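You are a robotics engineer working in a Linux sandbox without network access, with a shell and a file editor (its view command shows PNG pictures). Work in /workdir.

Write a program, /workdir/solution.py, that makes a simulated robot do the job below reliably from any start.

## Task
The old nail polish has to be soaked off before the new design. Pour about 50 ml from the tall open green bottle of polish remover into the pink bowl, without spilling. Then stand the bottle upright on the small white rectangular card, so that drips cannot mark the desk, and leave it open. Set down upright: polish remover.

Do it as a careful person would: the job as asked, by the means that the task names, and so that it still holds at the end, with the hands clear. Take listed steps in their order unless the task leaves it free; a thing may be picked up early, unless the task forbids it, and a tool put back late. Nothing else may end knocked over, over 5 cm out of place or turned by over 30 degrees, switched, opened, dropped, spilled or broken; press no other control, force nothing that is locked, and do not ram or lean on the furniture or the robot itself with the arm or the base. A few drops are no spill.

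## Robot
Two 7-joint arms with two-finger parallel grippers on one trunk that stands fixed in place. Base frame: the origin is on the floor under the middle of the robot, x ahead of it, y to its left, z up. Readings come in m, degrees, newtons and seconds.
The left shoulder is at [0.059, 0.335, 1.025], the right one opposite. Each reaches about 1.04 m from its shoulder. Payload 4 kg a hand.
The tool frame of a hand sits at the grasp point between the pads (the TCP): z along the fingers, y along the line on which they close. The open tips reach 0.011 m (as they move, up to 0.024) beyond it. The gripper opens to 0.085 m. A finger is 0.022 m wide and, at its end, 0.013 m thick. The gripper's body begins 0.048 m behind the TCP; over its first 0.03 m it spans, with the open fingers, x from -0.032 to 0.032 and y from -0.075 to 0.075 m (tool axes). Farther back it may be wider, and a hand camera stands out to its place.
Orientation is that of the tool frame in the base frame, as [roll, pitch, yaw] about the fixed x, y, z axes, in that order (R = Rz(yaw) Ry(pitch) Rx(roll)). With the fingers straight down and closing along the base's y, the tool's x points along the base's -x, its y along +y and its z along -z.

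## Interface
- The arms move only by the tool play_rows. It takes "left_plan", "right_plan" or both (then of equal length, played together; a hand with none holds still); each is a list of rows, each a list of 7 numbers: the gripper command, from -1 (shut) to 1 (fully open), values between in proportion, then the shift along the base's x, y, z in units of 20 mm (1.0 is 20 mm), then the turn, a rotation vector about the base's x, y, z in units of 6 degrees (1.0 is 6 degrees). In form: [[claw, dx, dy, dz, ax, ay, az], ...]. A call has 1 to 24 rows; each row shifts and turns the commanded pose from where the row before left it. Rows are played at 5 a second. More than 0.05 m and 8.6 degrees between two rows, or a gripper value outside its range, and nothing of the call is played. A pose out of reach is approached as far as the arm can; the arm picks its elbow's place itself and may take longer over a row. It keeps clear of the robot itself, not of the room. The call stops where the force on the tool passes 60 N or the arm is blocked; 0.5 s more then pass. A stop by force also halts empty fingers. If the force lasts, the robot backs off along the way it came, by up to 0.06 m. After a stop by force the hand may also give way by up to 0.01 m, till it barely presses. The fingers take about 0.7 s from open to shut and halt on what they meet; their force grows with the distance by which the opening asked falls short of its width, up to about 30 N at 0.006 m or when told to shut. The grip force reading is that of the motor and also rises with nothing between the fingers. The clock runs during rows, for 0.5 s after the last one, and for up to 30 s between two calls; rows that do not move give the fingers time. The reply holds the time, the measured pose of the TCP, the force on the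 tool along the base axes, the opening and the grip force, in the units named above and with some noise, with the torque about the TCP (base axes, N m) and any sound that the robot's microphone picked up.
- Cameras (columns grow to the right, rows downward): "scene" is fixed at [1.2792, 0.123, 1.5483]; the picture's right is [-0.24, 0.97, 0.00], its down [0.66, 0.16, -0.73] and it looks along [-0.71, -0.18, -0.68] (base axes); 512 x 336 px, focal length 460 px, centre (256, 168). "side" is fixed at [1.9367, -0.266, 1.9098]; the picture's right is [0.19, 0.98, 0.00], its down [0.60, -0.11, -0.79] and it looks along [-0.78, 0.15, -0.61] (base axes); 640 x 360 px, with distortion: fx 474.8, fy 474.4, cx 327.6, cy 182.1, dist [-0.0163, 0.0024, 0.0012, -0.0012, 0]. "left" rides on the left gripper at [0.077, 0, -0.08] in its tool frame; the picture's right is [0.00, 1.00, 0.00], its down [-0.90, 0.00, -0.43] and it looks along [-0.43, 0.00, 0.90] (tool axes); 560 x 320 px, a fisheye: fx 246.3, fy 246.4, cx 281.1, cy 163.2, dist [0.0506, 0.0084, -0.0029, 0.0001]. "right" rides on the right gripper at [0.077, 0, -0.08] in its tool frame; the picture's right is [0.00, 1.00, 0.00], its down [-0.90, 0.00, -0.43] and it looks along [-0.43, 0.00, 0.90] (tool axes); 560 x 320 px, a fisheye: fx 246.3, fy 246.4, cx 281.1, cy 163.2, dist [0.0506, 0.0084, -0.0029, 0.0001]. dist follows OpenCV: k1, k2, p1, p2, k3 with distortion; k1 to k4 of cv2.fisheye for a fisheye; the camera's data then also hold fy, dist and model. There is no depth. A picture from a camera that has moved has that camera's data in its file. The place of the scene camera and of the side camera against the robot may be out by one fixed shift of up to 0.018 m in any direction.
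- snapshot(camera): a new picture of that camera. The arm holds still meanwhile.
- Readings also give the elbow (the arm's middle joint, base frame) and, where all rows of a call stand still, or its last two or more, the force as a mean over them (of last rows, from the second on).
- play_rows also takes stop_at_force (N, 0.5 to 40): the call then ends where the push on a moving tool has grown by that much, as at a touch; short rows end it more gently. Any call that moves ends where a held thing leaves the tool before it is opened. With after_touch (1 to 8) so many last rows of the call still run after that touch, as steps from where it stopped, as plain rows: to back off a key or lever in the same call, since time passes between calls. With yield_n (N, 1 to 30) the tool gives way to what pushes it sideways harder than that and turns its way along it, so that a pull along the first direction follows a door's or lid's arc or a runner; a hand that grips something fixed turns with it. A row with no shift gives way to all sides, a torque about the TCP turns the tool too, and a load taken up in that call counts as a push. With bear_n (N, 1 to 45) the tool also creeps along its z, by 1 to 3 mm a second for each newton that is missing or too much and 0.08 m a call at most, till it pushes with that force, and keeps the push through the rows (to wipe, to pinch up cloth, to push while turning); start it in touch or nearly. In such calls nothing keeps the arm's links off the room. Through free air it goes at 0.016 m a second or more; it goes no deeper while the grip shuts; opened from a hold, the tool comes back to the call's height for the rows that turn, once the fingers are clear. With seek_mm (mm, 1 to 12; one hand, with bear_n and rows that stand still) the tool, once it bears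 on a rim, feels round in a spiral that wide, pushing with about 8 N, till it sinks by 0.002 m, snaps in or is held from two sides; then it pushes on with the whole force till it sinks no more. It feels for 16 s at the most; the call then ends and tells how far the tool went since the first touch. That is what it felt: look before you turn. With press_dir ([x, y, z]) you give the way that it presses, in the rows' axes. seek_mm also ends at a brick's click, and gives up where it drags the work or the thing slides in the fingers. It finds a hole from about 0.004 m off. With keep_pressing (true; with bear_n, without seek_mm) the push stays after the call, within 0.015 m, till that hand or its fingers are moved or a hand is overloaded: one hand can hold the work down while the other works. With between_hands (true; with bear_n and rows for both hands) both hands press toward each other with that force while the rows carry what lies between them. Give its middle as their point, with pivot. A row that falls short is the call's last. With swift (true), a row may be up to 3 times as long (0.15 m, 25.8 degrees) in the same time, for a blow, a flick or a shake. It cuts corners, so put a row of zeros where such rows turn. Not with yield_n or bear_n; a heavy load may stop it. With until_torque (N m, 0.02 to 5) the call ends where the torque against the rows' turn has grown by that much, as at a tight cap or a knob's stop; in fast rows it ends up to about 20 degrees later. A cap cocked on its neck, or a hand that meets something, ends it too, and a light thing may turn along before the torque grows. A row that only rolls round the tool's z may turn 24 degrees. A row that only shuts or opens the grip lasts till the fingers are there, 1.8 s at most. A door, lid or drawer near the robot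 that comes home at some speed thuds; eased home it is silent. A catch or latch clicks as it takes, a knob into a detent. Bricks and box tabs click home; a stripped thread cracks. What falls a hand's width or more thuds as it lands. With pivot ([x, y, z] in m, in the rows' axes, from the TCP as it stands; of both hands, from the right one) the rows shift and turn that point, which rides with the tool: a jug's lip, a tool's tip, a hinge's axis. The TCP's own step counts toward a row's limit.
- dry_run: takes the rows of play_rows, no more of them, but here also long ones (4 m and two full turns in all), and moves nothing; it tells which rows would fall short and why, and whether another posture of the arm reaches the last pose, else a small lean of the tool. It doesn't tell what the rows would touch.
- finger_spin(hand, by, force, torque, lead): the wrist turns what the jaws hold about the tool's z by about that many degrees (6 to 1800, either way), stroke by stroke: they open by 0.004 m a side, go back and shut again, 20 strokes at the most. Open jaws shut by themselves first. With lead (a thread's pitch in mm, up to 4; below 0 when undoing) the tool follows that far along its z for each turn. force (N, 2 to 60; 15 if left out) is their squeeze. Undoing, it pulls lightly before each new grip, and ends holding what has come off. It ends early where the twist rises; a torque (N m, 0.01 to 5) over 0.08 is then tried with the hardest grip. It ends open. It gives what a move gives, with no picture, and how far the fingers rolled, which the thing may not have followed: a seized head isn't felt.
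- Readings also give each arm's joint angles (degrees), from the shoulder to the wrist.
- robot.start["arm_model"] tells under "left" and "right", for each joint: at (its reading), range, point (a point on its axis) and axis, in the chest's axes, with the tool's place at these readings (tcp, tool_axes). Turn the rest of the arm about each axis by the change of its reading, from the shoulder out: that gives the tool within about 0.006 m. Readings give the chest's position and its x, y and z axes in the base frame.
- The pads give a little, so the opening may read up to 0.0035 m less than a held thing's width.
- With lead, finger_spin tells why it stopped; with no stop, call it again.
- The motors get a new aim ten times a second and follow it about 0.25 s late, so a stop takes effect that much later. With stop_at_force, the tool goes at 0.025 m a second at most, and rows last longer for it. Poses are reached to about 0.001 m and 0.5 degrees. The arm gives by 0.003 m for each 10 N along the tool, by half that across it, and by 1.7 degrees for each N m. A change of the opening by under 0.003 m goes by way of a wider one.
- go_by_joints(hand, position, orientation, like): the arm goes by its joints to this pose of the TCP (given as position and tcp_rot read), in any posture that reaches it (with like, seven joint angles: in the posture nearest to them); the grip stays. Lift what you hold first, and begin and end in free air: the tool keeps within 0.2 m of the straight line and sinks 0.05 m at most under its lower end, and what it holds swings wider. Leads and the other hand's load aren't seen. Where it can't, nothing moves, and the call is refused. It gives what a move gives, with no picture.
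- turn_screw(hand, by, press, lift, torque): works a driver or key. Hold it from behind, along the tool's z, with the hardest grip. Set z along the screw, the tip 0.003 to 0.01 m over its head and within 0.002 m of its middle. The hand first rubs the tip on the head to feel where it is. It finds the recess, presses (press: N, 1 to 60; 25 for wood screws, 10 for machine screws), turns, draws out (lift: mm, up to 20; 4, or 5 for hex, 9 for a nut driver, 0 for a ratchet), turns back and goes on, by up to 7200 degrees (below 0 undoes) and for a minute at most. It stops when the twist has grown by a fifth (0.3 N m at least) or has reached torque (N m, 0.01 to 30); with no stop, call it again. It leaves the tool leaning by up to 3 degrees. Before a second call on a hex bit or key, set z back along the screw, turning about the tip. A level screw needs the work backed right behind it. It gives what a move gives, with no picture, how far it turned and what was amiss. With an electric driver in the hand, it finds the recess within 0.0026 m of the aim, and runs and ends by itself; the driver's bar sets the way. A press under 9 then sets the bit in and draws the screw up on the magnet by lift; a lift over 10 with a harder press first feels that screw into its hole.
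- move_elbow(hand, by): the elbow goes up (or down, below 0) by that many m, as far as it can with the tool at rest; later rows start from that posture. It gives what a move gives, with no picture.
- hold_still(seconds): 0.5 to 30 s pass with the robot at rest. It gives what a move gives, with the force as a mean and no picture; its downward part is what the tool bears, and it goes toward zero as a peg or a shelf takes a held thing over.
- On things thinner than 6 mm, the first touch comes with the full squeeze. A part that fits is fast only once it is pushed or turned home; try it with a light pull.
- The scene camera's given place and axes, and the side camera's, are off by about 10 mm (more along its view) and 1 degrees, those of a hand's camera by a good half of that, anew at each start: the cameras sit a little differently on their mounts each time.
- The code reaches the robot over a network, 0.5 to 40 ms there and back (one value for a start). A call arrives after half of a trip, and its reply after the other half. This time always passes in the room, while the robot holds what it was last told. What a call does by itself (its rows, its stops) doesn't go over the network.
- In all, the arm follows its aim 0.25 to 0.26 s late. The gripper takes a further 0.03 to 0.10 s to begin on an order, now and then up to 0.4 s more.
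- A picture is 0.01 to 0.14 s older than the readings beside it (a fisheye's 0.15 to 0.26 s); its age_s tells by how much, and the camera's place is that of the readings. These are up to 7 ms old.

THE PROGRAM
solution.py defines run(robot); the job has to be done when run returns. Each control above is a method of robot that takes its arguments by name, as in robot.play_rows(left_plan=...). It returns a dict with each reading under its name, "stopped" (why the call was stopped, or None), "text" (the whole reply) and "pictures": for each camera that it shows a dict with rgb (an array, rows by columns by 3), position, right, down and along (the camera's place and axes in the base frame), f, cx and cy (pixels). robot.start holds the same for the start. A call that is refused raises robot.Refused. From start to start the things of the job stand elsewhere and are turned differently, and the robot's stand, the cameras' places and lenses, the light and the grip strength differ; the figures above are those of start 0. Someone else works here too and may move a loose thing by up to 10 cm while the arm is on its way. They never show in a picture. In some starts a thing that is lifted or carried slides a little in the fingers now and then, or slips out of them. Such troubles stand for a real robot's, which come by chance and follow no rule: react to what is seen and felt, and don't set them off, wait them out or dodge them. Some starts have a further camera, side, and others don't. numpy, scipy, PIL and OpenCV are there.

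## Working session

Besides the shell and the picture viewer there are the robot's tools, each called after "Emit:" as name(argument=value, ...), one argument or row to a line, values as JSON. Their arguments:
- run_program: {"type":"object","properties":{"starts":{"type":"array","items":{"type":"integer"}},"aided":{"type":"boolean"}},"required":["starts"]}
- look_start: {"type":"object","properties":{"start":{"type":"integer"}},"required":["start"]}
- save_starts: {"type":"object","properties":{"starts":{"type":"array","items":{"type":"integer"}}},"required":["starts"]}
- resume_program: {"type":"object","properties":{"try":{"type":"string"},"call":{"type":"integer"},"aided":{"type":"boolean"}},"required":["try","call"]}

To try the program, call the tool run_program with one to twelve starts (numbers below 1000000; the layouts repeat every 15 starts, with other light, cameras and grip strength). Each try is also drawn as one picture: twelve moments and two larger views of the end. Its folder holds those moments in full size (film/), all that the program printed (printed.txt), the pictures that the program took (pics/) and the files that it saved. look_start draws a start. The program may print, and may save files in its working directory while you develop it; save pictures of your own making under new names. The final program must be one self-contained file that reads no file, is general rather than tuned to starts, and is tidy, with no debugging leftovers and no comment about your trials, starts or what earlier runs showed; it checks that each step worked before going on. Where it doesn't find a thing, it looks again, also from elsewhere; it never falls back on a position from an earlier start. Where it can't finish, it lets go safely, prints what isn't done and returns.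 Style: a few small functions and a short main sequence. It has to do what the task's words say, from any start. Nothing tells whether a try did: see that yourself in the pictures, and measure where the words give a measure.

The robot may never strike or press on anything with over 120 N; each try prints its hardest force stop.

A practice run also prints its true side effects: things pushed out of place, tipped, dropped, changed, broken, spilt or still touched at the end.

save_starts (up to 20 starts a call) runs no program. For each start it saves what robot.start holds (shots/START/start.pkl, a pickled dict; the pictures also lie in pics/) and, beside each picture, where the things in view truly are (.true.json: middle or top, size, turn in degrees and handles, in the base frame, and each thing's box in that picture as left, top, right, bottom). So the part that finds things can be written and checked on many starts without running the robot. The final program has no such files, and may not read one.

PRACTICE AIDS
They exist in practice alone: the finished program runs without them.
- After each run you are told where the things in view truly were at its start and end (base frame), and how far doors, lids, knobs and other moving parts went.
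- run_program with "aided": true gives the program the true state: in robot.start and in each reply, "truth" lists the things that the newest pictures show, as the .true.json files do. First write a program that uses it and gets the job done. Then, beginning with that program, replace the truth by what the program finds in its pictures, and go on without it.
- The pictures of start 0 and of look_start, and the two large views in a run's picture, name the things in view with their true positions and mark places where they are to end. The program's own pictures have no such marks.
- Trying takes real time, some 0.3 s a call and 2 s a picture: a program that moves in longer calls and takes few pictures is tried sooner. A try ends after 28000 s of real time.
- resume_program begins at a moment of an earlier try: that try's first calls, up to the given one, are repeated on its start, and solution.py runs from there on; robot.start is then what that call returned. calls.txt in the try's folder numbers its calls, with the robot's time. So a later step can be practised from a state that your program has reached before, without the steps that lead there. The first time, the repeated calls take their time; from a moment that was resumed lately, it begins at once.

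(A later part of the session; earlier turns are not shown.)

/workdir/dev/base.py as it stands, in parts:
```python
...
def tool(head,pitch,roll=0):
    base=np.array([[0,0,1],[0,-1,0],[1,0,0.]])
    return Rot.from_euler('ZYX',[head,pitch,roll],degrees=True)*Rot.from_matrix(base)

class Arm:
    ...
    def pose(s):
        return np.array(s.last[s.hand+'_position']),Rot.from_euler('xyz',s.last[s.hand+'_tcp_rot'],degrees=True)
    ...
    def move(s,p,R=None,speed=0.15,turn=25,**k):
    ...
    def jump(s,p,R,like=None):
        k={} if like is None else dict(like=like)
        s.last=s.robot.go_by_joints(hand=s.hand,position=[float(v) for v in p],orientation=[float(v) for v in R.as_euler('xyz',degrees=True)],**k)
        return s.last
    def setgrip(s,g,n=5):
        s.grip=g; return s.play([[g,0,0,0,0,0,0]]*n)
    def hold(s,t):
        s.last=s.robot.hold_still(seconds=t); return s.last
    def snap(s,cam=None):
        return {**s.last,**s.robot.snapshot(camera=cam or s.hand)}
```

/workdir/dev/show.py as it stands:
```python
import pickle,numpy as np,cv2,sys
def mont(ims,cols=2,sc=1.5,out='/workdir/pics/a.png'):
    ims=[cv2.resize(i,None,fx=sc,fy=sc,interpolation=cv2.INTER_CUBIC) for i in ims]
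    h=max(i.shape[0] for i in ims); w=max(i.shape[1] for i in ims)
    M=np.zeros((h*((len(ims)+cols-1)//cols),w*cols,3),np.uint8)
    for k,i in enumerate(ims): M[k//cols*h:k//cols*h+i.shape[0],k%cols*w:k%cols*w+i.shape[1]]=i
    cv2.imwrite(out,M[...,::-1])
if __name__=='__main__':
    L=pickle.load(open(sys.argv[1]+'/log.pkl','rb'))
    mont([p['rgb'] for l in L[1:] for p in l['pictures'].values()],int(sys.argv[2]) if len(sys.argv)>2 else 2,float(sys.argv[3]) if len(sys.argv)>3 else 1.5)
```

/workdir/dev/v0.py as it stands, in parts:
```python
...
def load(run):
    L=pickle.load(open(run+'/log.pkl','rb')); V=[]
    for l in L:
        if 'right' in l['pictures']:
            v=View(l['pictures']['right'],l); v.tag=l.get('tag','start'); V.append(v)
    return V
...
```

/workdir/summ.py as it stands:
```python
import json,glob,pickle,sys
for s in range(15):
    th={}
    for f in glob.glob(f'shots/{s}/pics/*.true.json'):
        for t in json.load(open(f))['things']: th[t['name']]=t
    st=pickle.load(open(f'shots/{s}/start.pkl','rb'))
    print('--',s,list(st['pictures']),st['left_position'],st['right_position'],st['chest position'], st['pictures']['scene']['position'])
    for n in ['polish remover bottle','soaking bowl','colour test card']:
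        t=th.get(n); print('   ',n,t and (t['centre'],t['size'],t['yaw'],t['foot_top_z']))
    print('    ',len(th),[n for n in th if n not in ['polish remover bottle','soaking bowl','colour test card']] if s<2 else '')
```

View /workdir/runs/008_start2/film.png

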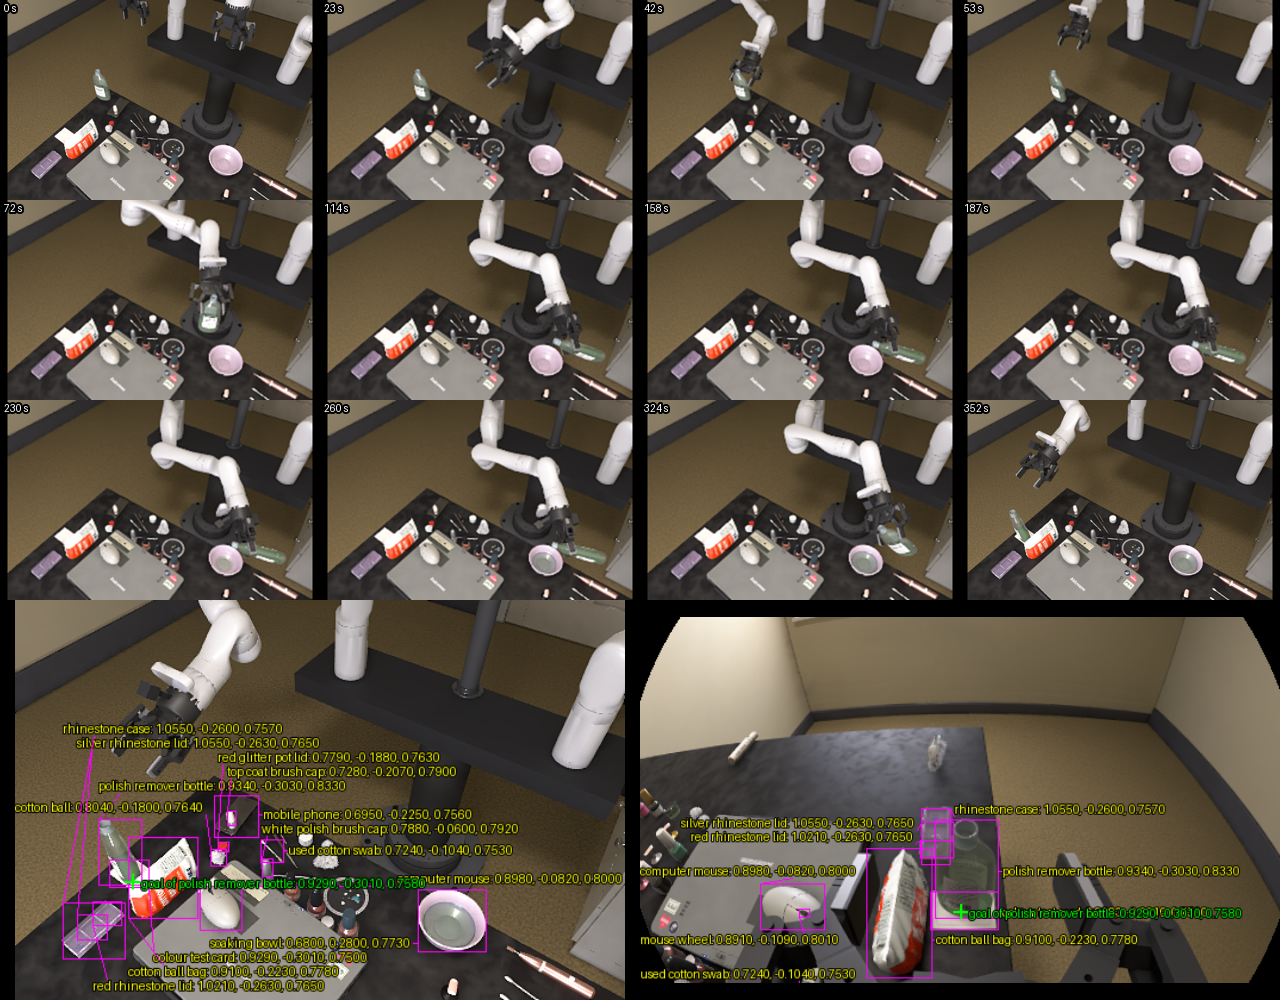

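```bash
cd /workdir; python summ.py | grep -v '^     ' | cut -c1-200; cd dev; python - <<'E'
from v0 import *
from show import mont
ims=[]
for s in (2,8):
    V=load(f'../runs/007_start{s}'); print([v.tag for v in V])
    ims+=[v.rgb for v in V[:6]]
mont(ims,3,1)
E
```

```text
-- 0 ['scene', 'right', 'left', 'side'] [0.4993, 0.2144, 1.0264] [0.4611, -0.2876, 1.0278] [0.0003, 0.0, 1.0249] [1.2792 0.123  1.5483]
    polish remover bottle ([0.714, -0.136, 0.832], [0.074, 0.041, 0.165], -94.0, [0.75, 0.915])
    soaking bowl ([0.64, 0.3, 0.773], [0.12, 0.117, 0.046], -90.0, [0.75, 0.796])
    colour test card ([0.832, -0.325, 0.75], [0.085, 0.055, 0.001], -83.0, [0.75, 0.751])
-- 1 ['scene', 'right', 'left', 'side'] [0.4301, 0.1629, 1.0906] [0.4894, -0.2362, 1.0636] [0.0, -0.0001, 1.0247] [1.3853 0.1327 1.3649]
    polish remover bottle ([0.714, -0.086, 0.832], [0.074, 0.041, 0.165], -94.0, [0.75, 0.915])
    soaking bowl ([0.64, 0.35, 0.773], [0.12, 0.117, 0.046], -90.0, [0.75, 0.796])
    colour test card ([0.784, -0.278, 0.75], [0.085, 0.055, 0.001], -10.0, [0.75, 0.751])
-- 2 ['scene', 'right', 'left', 'side'] [0.4439, 0.1197, 1.0986] [0.4584, -0.2919, 1.0561] [-0.0001, -0.0002, 1.0248] [1.164  0.3396 1.6177]
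    polish remover bottle ([0.681, -0.326, 0.832], [0.074, 0.041, 0.165], 102.0, [0.75, 0.915])
    soaking bowl ([0.68, 0.28, 0.773], [0.12, 0.117, 0.046], 163.0, [0.75, 0.796])
    colour test card ([0.929, -0.301, 0.75], [0.085, 0.055, 0.001], -91.0, [0.75, 0.751])
-- 3 ['scene', 'right', 'left', 'side'] [0.4417, 0.1278, 1.0446] [0.4606, -0.2887, 1.08] [0.0002, 0.0001, 1.0246] [1.4054 0.556  1.6996]
    polish remover bottle ([0.764, -0.186, 0.832], [0.074, 0.041, 0.165], -94.0, [0.75, 0.915])
    soaking bowl ([0.69, 0.25, 0.773], [0.12, 0.117, 0.046], -90.0, [0.75, 0.796])
    colour test card ([0.826, -0.351, 0.75], [0.085, 0.055, 0.001], 98.0, [0.75, 0.751])
-- 4 ['scene', 'right', 'left', 'side'] [0.4459, 0.1125, 1.0839] [0.3892, -0.2453, 1.1106] [-0.0001, 0.0, 1.025] [ 1.3988 -0.5059  1.8185]
    polish remover bottle ([0.764, -0.136, 0.832], [0.074, 0.041, 0.165], -94.0, [0.75, 0.915])
    soaking bowl ([0.69, 0.3, 0.773], [0.12, 0.117, 0.046], -90.0, [0.75, 0.796])
    colour test card ([0.862, -0.321, 0.75], [0.085, 0.055, 0.001], -70.0, [0.75, 0.751])
-- 5 ['scene', 'right', 'left', 'side'] [0.4238, 0.1784, 1.0872] [0.3975, -0.2314, 1.1142] [-0.0, -0.0001, 1.0249] [ 1.5211 -0.0199  1.8242]
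    polish remover bottle ([0.814, -0.136, 0.832], [0.074, 0.041, 0.165], -94.0, [0.75, 0.915])
    soaking bowl ([0.74, 0.3, 0.773], [0.12, 0.117, 0.046], -90.0, [0.75, 0.796])
    colour test card ([0.854, -0.316, 0.75], [0.085, 0.055, 0.001], -90.0, [0.75, 0.751])
-- 6 ['scene', 'right', 'left', 'side'] [0.4344, 0.1508, 1.1183] [0.3985, -0.2295, 1.0972] [-0.0, 0.0, 1.0247] [-0.0237 -0.5548  1.7787]
    polish remover bottle ([0.869, -0.262, 0.832], [0.074, 0.041, 0.165], 94.0, [0.75, 0.915])
    soaking bowl ([0.629, 0.322, 0.773], [0.12, 0.117, 0.046], 109.0, [0.75, 0.796])
    colour test card ([0.766, -0.274, 0.75], [0.085, 0.055, 0.001], -38.0, [0.75, 0.751])
-- 7 ['scene', 'right', 'left', 'side'] [0.495, 0.2244, 1.0484] [0.4812, -0.2527, 1.0373] [-0.0, 0.0001, 1.0249] [1.2958 0.2095 1.5969]
    polish remover bottle ([0.764, -0.136, 0.832], [0.074, 0.041, 0.165], -94.0, [0.75, 0.915])
    soaking bowl ([0.69, 0.3, 0.773], [0.12, 0.117, 0.046], -90.0, [0.75, 0.796])
    colour test card ([0.914, -0.314, 0.75], [0.085, 0.055, 0.001], 150.0, [0.75, 0.751])
-- 8 ['scene', 'right', 'left', 'side'] [0.4554, 0.0638, 1.0818] [0.3698, -0.2731, 1.1338] [-0.0001, -0.0002, 1.025] [0.756  0.6481 1.5025]
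    polish remover bottle ([0.895, -0.328, 0.832], [0.074, 0.041, 0.165], -147.0, [0.75, 0.915])
    soaking bowl ([0.682, 0.284, 0.773], [0.12, 0.117, 0.046], 91.0, [0.75, 0.796])
    colour test card ([0.707, -0.329, 0.75], [0.085, 0.055, 0.001], 94.0, [0.75, 0.751])
-- 9 ['scene', 'right', 'left', 'side'] [0.4441, 0.1201, 1.0605] [0.5009, -0.2111, 1.0511] [0.0001, -0.0, 1.0248] [1.6261 0.0265 2.225 ]
    polish remover bottle ([0.714, -0.086, 0.832], [0.074, 0.041, 0.165], -94.0, [0.75, 0.915])
    soaking bowl ([0.636, 0.276, 0.773], [0.12, 0.117, 0.046], 83.0, [0.75, 0.796])
    colour test card ([0.828, -0.269, 0.75], [0.085, 0.055, 0.001], 110.0, [0.75, 0.751])
-- 10 ['scene', 'right', 'left', 'side'] [0.4356, 0.1476, 1.079] [0.5478, -0.4334, 1.0356] [0.0, -0.0, 1.0248] [ 1.612  -0.1721  1.6963]
    polish remover bottle ([0.874, -0.301, 0.832], [0.074, 0.041, 0.165], -94.0, [0.75, 0.915])
    soaking bowl ([0.668, 0.244, 0.773], [0.12, 0.117, 0.046], 2.0, [0.75, 0.796])
    colour test card ([0.679, -0.326, 0.75], [0.085, 0.055, 0.001], 13.0, [0.75, 0.751])
-- 11 ['scene', 'right', 'left', 'side'] [0.3669, 0.0822, 1.1361] [0.4818, -0.3254, 1.0529] [-0.0, -0.0001, 1.0249] [0.6921 0.4157 1.5939]
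    polish remover bottle ([0.782, -0.348, 0.832], [0.074, 0.041, 0.165], 9.0, [0.75, 0.915])
    soaking bowl ([0.656, 0.188, 0.773], [0.12, 0.117, 0.046], -92.0, [0.75, 0.796])
    colour test card ([0.617, -0.362, 0.75], [0.085, 0.055, 0.001], -18.0, [0.75, 0.751])
-- 12 ['scene', 'right', 'left', 'side'] [0.4471, 0.1066, 1.0461] [0.446, -0.3105, 1.1001] [-0.0, 0.0001, 1.0248] [1.2012 0.05   1.5867]
    polish remover bottle ([0.827, -0.325, 0.832], [0.074, 0.041, 0.165], 135.0, [0.75, 0.915])
    soaking bowl ([0.69, 0.3, 0.773], [0.12, 0.117, 0.046], -90.0, [0.75, 0.796])
    colour test card ([0.682, -0.328, 0.75], [0.085, 0.055, 0.001], -169.0, [0.75, 0.751])
-- 13 ['scene', 'right', 'left', 'side'] [0.4523, 0.0832, 1.1018] [0.4551, -0.2972, 1.05] [0.0002, -0.0002, 1.0247] [ 1.3712 -0.0763  1.4807]
    polish remover bottle ([0.764, -0.186, 0.832], [0.074, 0.041, 0.165], -94.0, [0.75, 0.915])
    soaking bowl ([0.681, 0.222, 0.773], [0.12, 0.117, 0.046], -110.0, [0.75, 0.796])
    colour test card ([0.85, -0.37, 0.75], [0.085, 0.055, 0.001], -113.0, [0.75, 0.751])
-- 14 ['scene', 'right', 'left', 'side'] [0.4396, 0.1348, 1.1003] [0.4175, -0.1926, 1.1219] [-0.0001, 0.0001, 1.025] [ 1.2996 -0.4599  1.391 ]
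    polish remover bottle ([0.714, -0.136, 0.832], [0.074, 0.041, 0.165], -94.0, [0.75, 0.915])
    soaking bowl ([0.635, 0.327, 0.773], [0.12, 0.117, 0.046], 175.0, [0.75, 0.796])
    colour test card ([0.862, -0.316, 0.75], [0.085, 0.055, 0.001], -46.0, [0.75, 0.751])
['start', 'v1', 'v2', 'v2b', 'v3', 'v4', 'c-35', 'c35', 'p16', 'p08', 'p0', 'lift']
['start', 'v1', 'v2', 'v2b', 'v3', 'v4', 'c-35', 'c35', 'p16', 'p08', 'p0', 'lift']
```

View /workdir/pics/a.png

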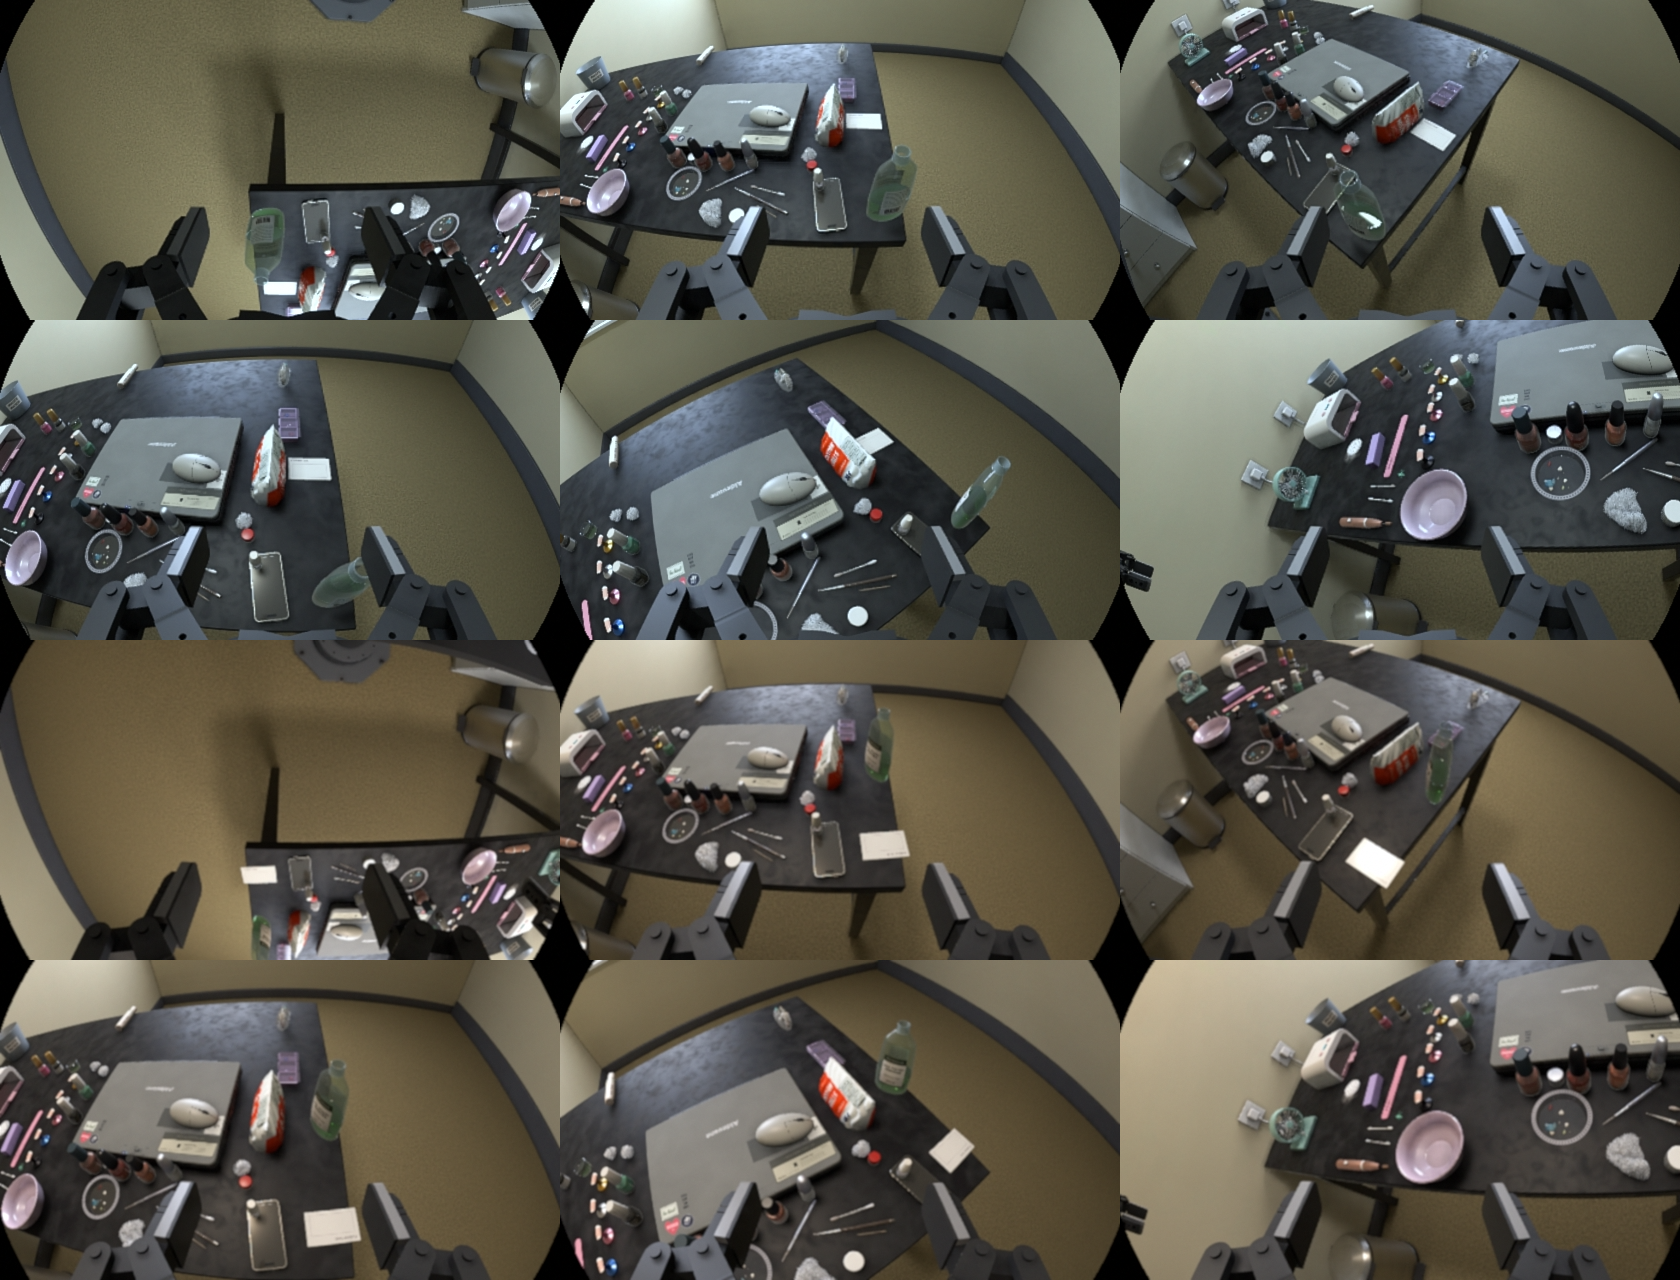

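```bash
cd /workdir/dev; cat > e6.py <<'E'
def truth(r,n): return next((t for t in r['truth'] if t['name'].startswith(n)),None)
def run(robot):
    log=[robot.start]
    try: go(robot,log)
    finally: pickle.dump(log,open('log.pkl','wb'))
def go(robot,log):
    a=Arm(robot); l=Arm(robot,'left'); T={}
    def note(r):
        for n in ('polish remover b','soaking','colour'):
            t=truth(r,n)
            if t: T[n]=t
    def shot(tag,**k):
        r=a.snap(); r['tag']=tag; r.update(k); log.append(r); note(r)
    def weigh(n): return -np.mean([a.hold(30)['right_mean force'][2] for _ in range(n)])
    note(robot.start)
    l.move((0.42,0.58,1.08),speed=.22)
    a.jump((.6,-.28,1.04),tool(0,30),like=[15,12,7,133,-12,-25,5]); shot('v1')
    a.move((.66,-.5,1.04),tool(40,40),speed=.22,turn=35); shot('v2')
    a.move((.66,0,1.04),tool(-30,35),speed=.22,turn=35); shot('v3')
    a.move((.55,.1,1.02),tool(30,25,30),speed=.22,turn=35); shot('v4')
    a.jump((.6,-.28,1.04),tool(0,30),like=[15,12,7,133,-12,-25,5])
    P=20
    for k in range(4):
        b=T['polish remover b']
        head=(b['yaw']+80)%180-80; g=np.array([*b['centre'][:2],0.85])
        R=tool(head,P); f=R.apply([0,0,1]); a.grip=1
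        a.move(g-0.13*f+[0,0,.07],R,speed=.22,turn=35); shot('p16')
        a.move(g-0.08*f,R); shot('p08')
        if np.linalg.norm(g[:2]-T['polish remover b']['centre'][:2])>.003: print('MOVED bottle',T['polish remover b']); continue
        a.move(g-.002*f,R,speed=.08); shot('p0')
        a.setgrip(-1,7); shot('grip')
        a.move(g-.002*f+[0,0,.12],R,speed=.1); shot('lift')
        if a.last['right_finger_gap']>.03: break
        a.setgrip(1); a.move(a.pose()[0]-.1*f)
    up=np.array([0,0,1.]); H=42
    mouth=tool(H,P).inv().apply(.05*up); bowl=np.array(T['soaking']['centre'])
    def at(phi,z):
        R=tool(H,P,phi); p=bowl-R.apply(mouth); p[2]=z; return p,R
    def stage(i):
        a.move(*at(50,.94),speed=.1); w=weigh(3); shot('s%d_a'%i,w=w); print(i,round(w,3),T['polish remover b']['tilt'])
        for tag,side,back in (('b',.10,.03),('c',-.09,.08)):
            R=tool(H,P); p=bowl+tool(H,0).apply([0,-side,-back]); p[2]=.96
            a.move(p,R,speed=.15); shot('s%d_%s'%(i,tag))
        a.move(*at(50,.94),speed=.1)
    a.move(at(50,.96)[0]-[.03,0,0],tool(H,P),speed=.15); shot('carry')
    stage(0)
    for i,phi in enumerate((92.5,94,95,96,97,98.5,101,106,125)):
        a.move(*at(80,.89),speed=.1)
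        a.move(*at(phi,.885 if phi<110 else .90),speed=.05,turn=6); a.hold(3); shot('s%d_f'%(i+1)); a.hold(12); shot('s%d_p'%(i+1))
        a.move(*at(80,.89),speed=.1); stage(i+1)
E
cat base.py e6.py > ../solution.py
```

```text
(no output)
```

Emit:
run_program(
  starts=[0,4],
  aided=true,
)

```text
start 0: the program ran to its end; ended at 1375 s after 191 calls; force stops 0; side effects: remover tipped; spilled 11 ml or g; remover is still touched; something was spilt; picture: runs/009_start0/film.png
truly, at the start (base frame, m): polish remover bottle middle [0.714, -0.136, 0.832], turned -94.0 degrees; soaking bowl middle [0.64, 0.3, 0.773], turned -90.0 degrees; colour test card middle [0.832, -0.325, 0.75], turned -83.0 degrees; top coat brush cap middle [0.678, -0.207, 0.79], turned 170.0 degrees; mobile phone middle [0.645, -0.225, 0.756], turned -172.0 degrees; base coat brush cap middle [0.745, 0.133, 0.794], turned -174.0 degrees; top coat bottle middle [0.678, -0.207, 0.78], turned 170.0 degrees; clear palette dish middle [0.682, 0.089, 0.756], turned 161.0 degrees; red polish brush cap middle [0.737, 0.057, 0.796], turned -165.0 degrees; base coat bottle middle [0.745, 0.133, 0.778], turned -174.0 degrees; cotton wad middle [0.618, 0.0, 0.757]; black-footed practice nail middle [0.737, 0.335, 0.767], turned 14.0 degrees; dotting tool middle [0.652, -0.092, 0.753], turned 65.0 degrees; remover cap middle [0.61, -0.06, 0.759], turned -90.0 degrees; silver glitter pot lid middle [0.75, 0.091, 0.764], turned -90.0 degrees; red polish bottle middle [0.737, 0.057, 0.775], turned -165.0 degrees
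truly, at the end (base frame, m): polish remover bottle middle [0.562, 0.353, 0.899], turned -143.0 degrees; soaking bowl middle [0.64, 0.3, 0.773], turned -90.0 degrees; colour test card middle [0.832, -0.325, 0.75], turned -83.0 degrees; black-footed practice nail middle [0.737, 0.335, 0.767], turned 14.0 degrees; clean cotton swab middle [0.66, 0.438, 0.753], turned -98.0 degrees; clean cotton swab middle [0.693, 0.443, 0.753], turned -94.0 degrees; electric nail file middle [0.605, 0.471, 0.76], turned -90.0 degrees; blue-footed practice nail middle [0.799, 0.343, 0.767], turned 7.0 degrees; base coat brush cap middle [0.745, 0.133, 0.794], turned -174.0 degrees; emery board middle [0.805, 0.435, 0.752], turned -2.0 degrees; base coat bottle middle [0.745, 0.133, 0.778], turned -174.0 degrees; black polish brush cap middle [0.865, 0.255, 0.791], turned -170.0 degrees; buffer block middle [0.79, 0.49, 0.762], turned 6.0 degrees; pink-footed practice nail middle [0.861, 0.335, 0.767], turned 0.0 degrees; black polish bottle middle [0.865, 0.255, 0.774], turned -170.0 degrees; clear palette dish middle [0.682, 0.089, 0.756], turned 161.0 degrees
truly, parts that move: fan rotor turns from 0 (shut) to 360 (open) degrees: -0 at the start, -0 to -0 on the way, -0 at the end; fan switch slides from 0 (shut) to 14 (open) mm: 0 at the start, 0 to 0 on the way, 0 at the end; mouse wheel turns from 0 (shut) to 360 (open) degrees: 0 at the start, 0 to 0 on the way, 0 at the end; sanding bit turns from 0 (shut) to 360 (open) degrees: 0 at the start, 0 to 0 on the way, 0 at the end; electric file switch slides from 0 (shut) to 9 (open) mm: 0 at the start, 0 to 0 on the way, 0 at the end
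0 1.383 46
1 1.347 46
2 1.243 47
3 1.107 46
4 1.093 46
5 0.923 46
6 0.937 45
7 0.937 45
8 0.75 43
9 0.27 48

start 4: the program ran to its end; ended at 1371 s after 191 calls; force stops 0; side effects: remover tipped; spilled 21 ml or g; remover is still touched; something was spilt; picture: runs/009_start4/film.png
truly, at the start (base frame, m): polish remover bottle middle [0.764, -0.136, 0.832], turned -94.0 degrees; soaking bowl middle [0.69, 0.3, 0.773], turned -90.0 degrees; colour test card middle [0.862, -0.321, 0.75], turned -70.0 degrees; cotton wad middle [0.668, 0.0, 0.757]; remover cap middle [0.66, -0.06, 0.759], turned -90.0 degrees; clear palette dish middle [0.732, 0.089, 0.756], turned 161.0 degrees; red polish brush cap middle [0.787, 0.057, 0.796], turned -165.0 degrees; base coat brush cap middle [0.795, 0.133, 0.794], turned -174.0 degrees
truly, at the end (base frame, m): polish remover bottle middle [0.612, 0.355, 0.897], turned -146.0 degrees; soaking bowl middle [0.69, 0.3, 0.773], turned -90.0 degrees; colour test card middle [0.862, -0.321, 0.75], turned -70.0 degrees; sanding bit middle [0.655, 0.394, 0.76], turned to 0.0 degrees (shut 0.0, open 360.0); black-footed practice nail middle [0.787, 0.335, 0.767], turned 14.0 degrees; clean cotton swab middle [0.71, 0.438, 0.753], turned -98.0 degrees; clean cotton swab middle [0.743, 0.443, 0.753], turned -94.0 degrees; electric nail file middle [0.655, 0.471, 0.76], turned -90.0 degrees; electric file switch middle [0.655, 0.495, 0.772], slid to 0.0 (shut 0.0, open 0.009); blue-footed practice nail middle [0.849, 0.343, 0.767], turned 7.0 degrees; base coat brush cap middle [0.795, 0.133, 0.794], turned -174.0 degrees; emery board middle [0.855, 0.435, 0.752], turned -2.0 degrees;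 base coat bottle middle [0.795, 0.133, 0.778], turned -174.0 degrees; black polish brush cap middle [0.915, 0.255, 0.791], turned -170.0 degrees; buffer block middle [0.84, 0.49, 0.762], turned 6.0 degrees; pink-footed practice nail middle [0.911, 0.335, 0.767], turned 0.0 degrees
truly, parts that move: electric file switch slides from 0 (shut) to 9 (open) mm: 0 at the start, 0 to 0 on the way, 0 at the end; dial turns from 0 (shut) to 355 (open) degrees: 0 at the start, 0 to 0 on the way, 0 at the end; sanding bit turns from 0 (shut) to 360 (open) degrees: 0 at the start, 0 to 0 on the way, 0 at the end; mouse wheel turns from 0 (shut) to 360 (open) degrees: 0 at the start, 0 to 0 on the way, 0 at the end
0 1.37 46
1 1.39 46
2 1.35 45
3 1.333 45
4 1.303 44
5 1.31 41
6 1.317 39
7 1.31 39
8 0.76 42
9 0.273 45
```

```bash
cd /workdir/dev; python - <<'E'
from v0 import *
from show import mont
for s in (0,4):
    V=load(f'../runs/009_start{s}')
    for v in V:
        b=truth(v.reading,'polish remover b')
        if b and v.tag[-1] in 'pa' or v.tag in('grip','lift','carry'): print(v.tag,v.tool.inv().apply(np.array(b['centre'])-v.tcp).round(3),b['tilt'],b['yaw'],v.reading['right_finger_gap'],b['foot_top_z'])
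    mont([v.rgb for v in V if v.tag[-2:] in('_f',)]+[v.rgb for v in V if v.tag in('s8_b','s9_b','s9_c')],3,1,f'/workdir/pics/c{s}.png')
E
```

```text
grip [-0.016  0.001  0.008] 1 -94.0 0.0372 [0.75, 0.915]
lift [-0.019 -0.     0.009] 1 -95.0 0.0366 [0.867, 1.033]
carry [-0.02  -0.001  0.008] 1 -143.0 0.0366 [0.854, 1.021]
s0_a [-0.02   0.001  0.008] 46 -157.0 0.0366 [0.849, 1.004]
s1_p [-0.02   0.001  0.008] 85 -161.0 0.0366 [0.843, 0.926]
s1_a [-0.02  -0.     0.008] 46 -158.0 0.0366 [0.848, 1.002]
s2_p [-0.027 -0.     0.009] 86 -163.0 0.0362 [0.843, 0.924]
s2_a [-0.026 -0.     0.009] 47 -159.0 0.0362 [0.844, 0.998]
s3_p [-0.033 -0.     0.011] 87 -163.0 0.0353 [0.844, 0.923]
s3_a [-0.032  0.     0.01 ] 46 -160.0 0.0353 [0.84, 0.994]
s4_p [-0.033  0.     0.011] 87 -163.0 0.0353 [0.845, 0.924]
s4_a [-0.032  0.001  0.011] 46 -160.0 0.0353 [0.84, 0.994]
s5_p [-0.032  0.001  0.01 ] 88 -163.0 0.0353 [0.848, 0.923]
s5_a [-0.032 -0.     0.011] 46 -160.0 0.0353 [0.84, 0.994]
s6_p [-0.037 -0.     0.013] 88 -166.0 0.0347 [0.848, 0.924]
s6_a [-0.037 -0.     0.012] 45 -162.0 0.0347 [0.836, 0.989]
s7_p [-0.044  0.     0.015] 89 -167.0 0.0334 [0.851, 0.925]
s7_a [-0.044  0.     0.015] 45 -162.0 0.0334 [0.831, 0.983]
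s8_p [-0.062  0.004  0.014] 92 -167.0 0.0214 [0.859, 0.929]
s8_a [-0.066  0.003  0.012] 43 -154.0 0.0198 [0.817, 0.968]
s9_p [-0.074  0.002 -0.009] 116 -149.0 0.0196 [0.874, 1.009]
s9_a [-0.075  0.001 -0.011] 48 -144.0 0.0196 [0.82, 0.975]
grip [-0.016  0.     0.007] 1 -94.0 0.0374 [0.75, 0.915]
lift [-0.021  0.     0.007] 1 -93.0 0.0366 [0.866, 1.033]
carry [-0.021 -0.     0.007] 2 -134.0 0.0366 [0.855, 1.022]
s0_a [-0.021 -0.001  0.007] 46 -152.0 0.0366 [0.851, 0.999]
s1_p [-0.036  0.001  0.01 ] 83 -162.0 0.0347 [0.844, 0.921]
s1_a [-0.041  0.001  0.012] 46 -152.0 0.0347 [0.837, 0.984]
s2_p [-0.041  0.     0.013] 84 -164.0 0.0347 [0.843, 0.918]
s2_a [-0.04   0.001  0.012] 45 -152.0 0.0347 [0.837, 0.984]
s3_p [-0.04   0.001  0.012] 85 -164.0 0.0347 [0.847, 0.919]
s3_a [-0.041  0.001  0.013] 45 -152.0 0.0347 [0.836, 0.983]
s4_p [-0.042  0.001  0.015] 85 -168.0 0.034 [0.849, 0.92]
s4_a [-0.044  0.001  0.016] 44 -155.0 0.0339 [0.829, 0.983]
s5_p [-0.044  0.001  0.016] 84 -170.0 0.0339 [0.846, 0.92]
s5_a [-0.047  0.003  0.019] 41 -159.0 0.0333 [0.824, 0.982]
s6_p [-0.052  0.004  0.017] 81 -171.0 0.03 [0.837, 0.929]
s6_a [-0.053  0.005  0.018] 39 -161.0 0.0299 [0.821, 0.975]
s7_p [-0.053  0.004  0.017] 82 -171.0 0.0299 [0.841, 0.93]
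s7_a [-0.053  0.004  0.018] 39 -161.0 0.0299 [0.822, 0.977]
s8_p [-0.073  0.007  0.004] 92 -160.0 0.0221 [0.862, 0.931]
s8_a [-0.074  0.006  0.003] 42 -151.0 0.022 [0.811, 0.968]
s9_p [-0.074  0.005 -0.   ] 111 -156.0 0.0206 [0.874, 1.001]
s9_a [-0.075  0.003 -0.002] 45 -148.0 0.0204 [0.816, 0.971]
```

View /workdir/pics/c0.png

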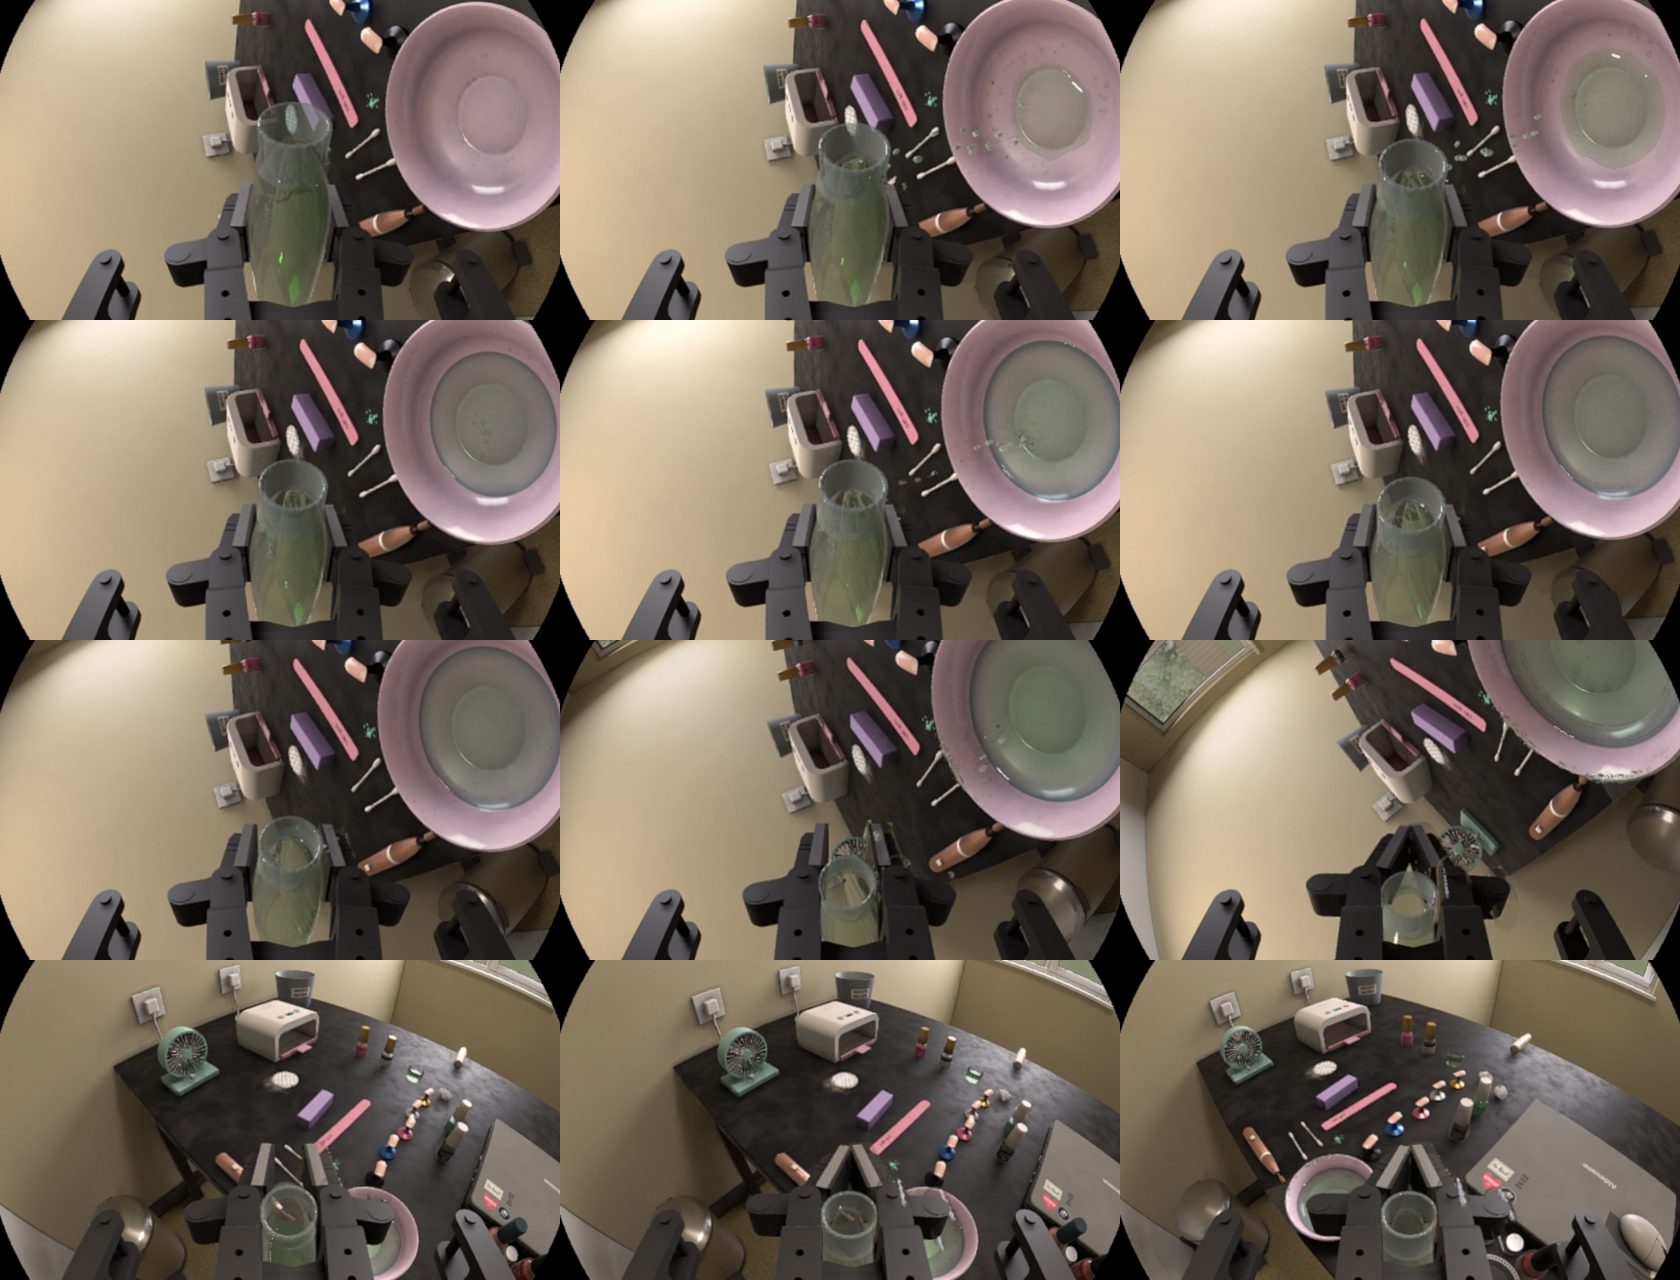

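View /workdir/pics/c4.png

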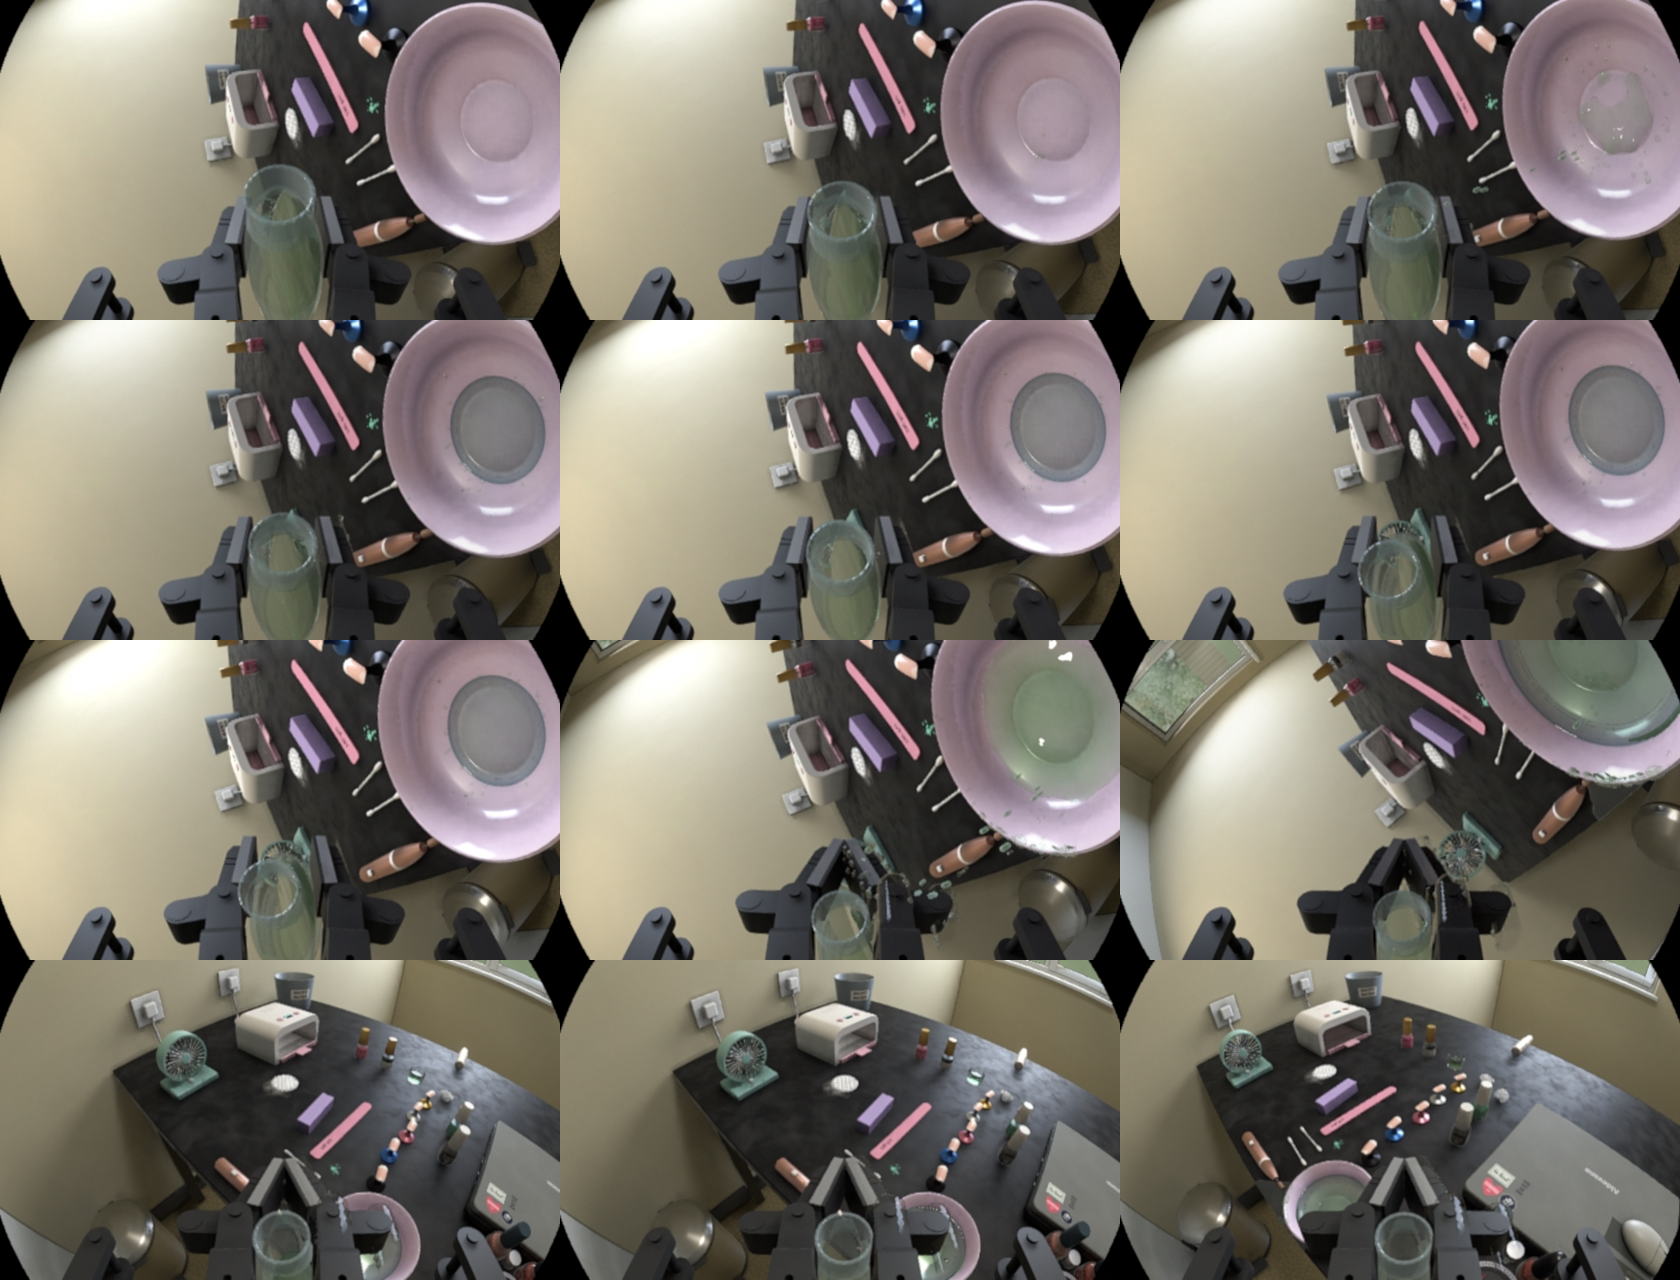

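```bash
cd /workdir/dev; python - <<'E'
from v0 import *
for s in (0,4):
    V=load(f'../runs/009_start{s}'); last=None
    for v in V:
        b=truth(v.reading,'polish remover b')
        if b and v.tag[0] in 'sglc' and v.tag!='start':
            q=v.tool.inv().apply(np.array(b['centre'])-v.tcp)
            if last is None or np.linalg.norm(q-last)>.0022: print(s,v.tag,v.reading['time'],q.round(3),b['tilt'],v.reading['right_finger_gap'],v.reading['right_gripper_force']); last=q
E
sed -n 1,60p ../runs/009_start0/calls.txt | cut -c1-150
```

```text
0 grip 43.5 [-0.016  0.001  0.008] 1 0.0372 29.3
0 lift 46.5 [-0.019 -0.     0.009] 1 0.0366 28.5
0 s1_c 288.5 [-0.027  0.     0.009] 2 0.0362 26.0
0 s2_c 421.3 [-0.033 -0.001  0.011] 3 0.0353 23.9
0 s6_f 838.7 [-0.037  0.     0.013] 88 0.0347 28.5
0 s6_c 955.8 [-0.04  -0.     0.014] 6 0.0344 26.7
0 s7_f 973.5 [-0.044  0.     0.015] 89 0.0334 26.0
0 s7_b 1087.6 [-0.051  0.002  0.014] 8 0.0312 29.2
0 s7_c 1090.8 [-0.055  0.003  0.014] 10 0.0283 29.1
0 s8_f 1110.1 [-0.062  0.004  0.014] 92 0.0214 29.0
0 s8_a 1220.2 [-0.066  0.003  0.012] 43 0.0198 28.0
0 s8_c 1227.6 [-0.07   0.003  0.002] 3 0.0201 24.5
0 s9_f 1252.2 [-0.074  0.002 -0.009] 116 0.0196 21.7
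0 s9_c 1371.0 [-0.074  0.001 -0.012] 11 0.0196 22.1
4 grip 44.0 [-0.016  0.     0.007] 1 0.0374 36.7
4 lift 47.1 [-0.021  0.     0.007] 1 0.0366 35.0
4 s0_b 153.7 [-0.027 -0.     0.008] 2 0.036 30.8
4 s1_f 172.7 [-0.036  0.001  0.01 ] 83 0.0347 35.6
4 s1_a 281.6 [-0.041  0.001  0.012] 46 0.0347 33.7
4 s4_f 569.6 [-0.042  0.001  0.015] 85 0.034 32.4
4 s4_a 678.9 [-0.044  0.001  0.016] 44 0.0339 32.4
4 s5_a 811.6 [-0.047  0.003  0.019] 41 0.0333 35.9
4 s6_f 836.1 [-0.052  0.004  0.017] 81 0.03 35.8
4 s8_f 1107.0 [-0.073  0.008  0.004] 91 0.0221 27.6
4 s8_b 1220.9 [-0.074  0.006  0.002] 5 0.022 28.2
4 s9_f 1248.6 [-0.074  0.005  0.001] 111 0.0206 28.1
4 s9_a 1359.6 [-0.075  0.003 -0.002] 45 0.0204 28.2
4 s9_b 1364.0 [-0.076  0.001 -0.005] 7 0.0197 28.7
1 3.9 s play_rows
2 11.6 s go_by_joints
3 11.6 s snapshot
4 15.9 s play_rows
5 15.9 s snapshot
6 22.3 s play_rows
7 22.3 s snapshot
8 25.9 s play_rows
9 25.9 s snapshot
10 30.8 s go_by_joints
11 36.0 s play_rows
12 36.0 s snapshot
13 38.1 s play_rows
14 38.2 s snapshot
15 40.9 s play_rows
16 41.0 s snapshot
17 43.5 s play_rows
18 43.5 s snapshot
19 46.5 s play_rows
20 46.5 s snapshot
21 52.0 s play_rows
22 53.3 s play_rows
23 53.3 s snapshot
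24 57.5 s play_rows
25 88.0 s hold_still
26 118.5 s hold_still
27 149.1 s hold_still
28 149.1 s snapshot
29 153.3 s play_rows
30 153.3 s snapshot
31 156.4 s play_rows
32 156.5 s snapshot
33 160.8 s play_rows
34 164.0 s play_rows
35 168.3 s play_rows
36 171.8 s hold_still
37 171.9 s snapshot
38 184.4 s hold_still
39 184.4 s snapshot
40 186.4 s play_rows
41 189.6 s play_rows
42 220.1 s hold_still
43 250.6 s hold_still
44 281.1 s hold_still
45 281.2 s snapshot
46 285.3 s play_rows
47 285.4 s snapshot
48 288.5 s play_rows
49 288.5 s snapshot
50 292.9 s play_rows
51 296.0 s play_rows
52 300.8 s play_rows
53 304.3 s hold_still
54 304.3 s snapshot
55 316.9 s hold_still
56 316.9 s snapshot
57 319.0 s play_rows
58 322.2 s play_rows
59 352.7 s hold_still
60 383.2 s hold_still
```

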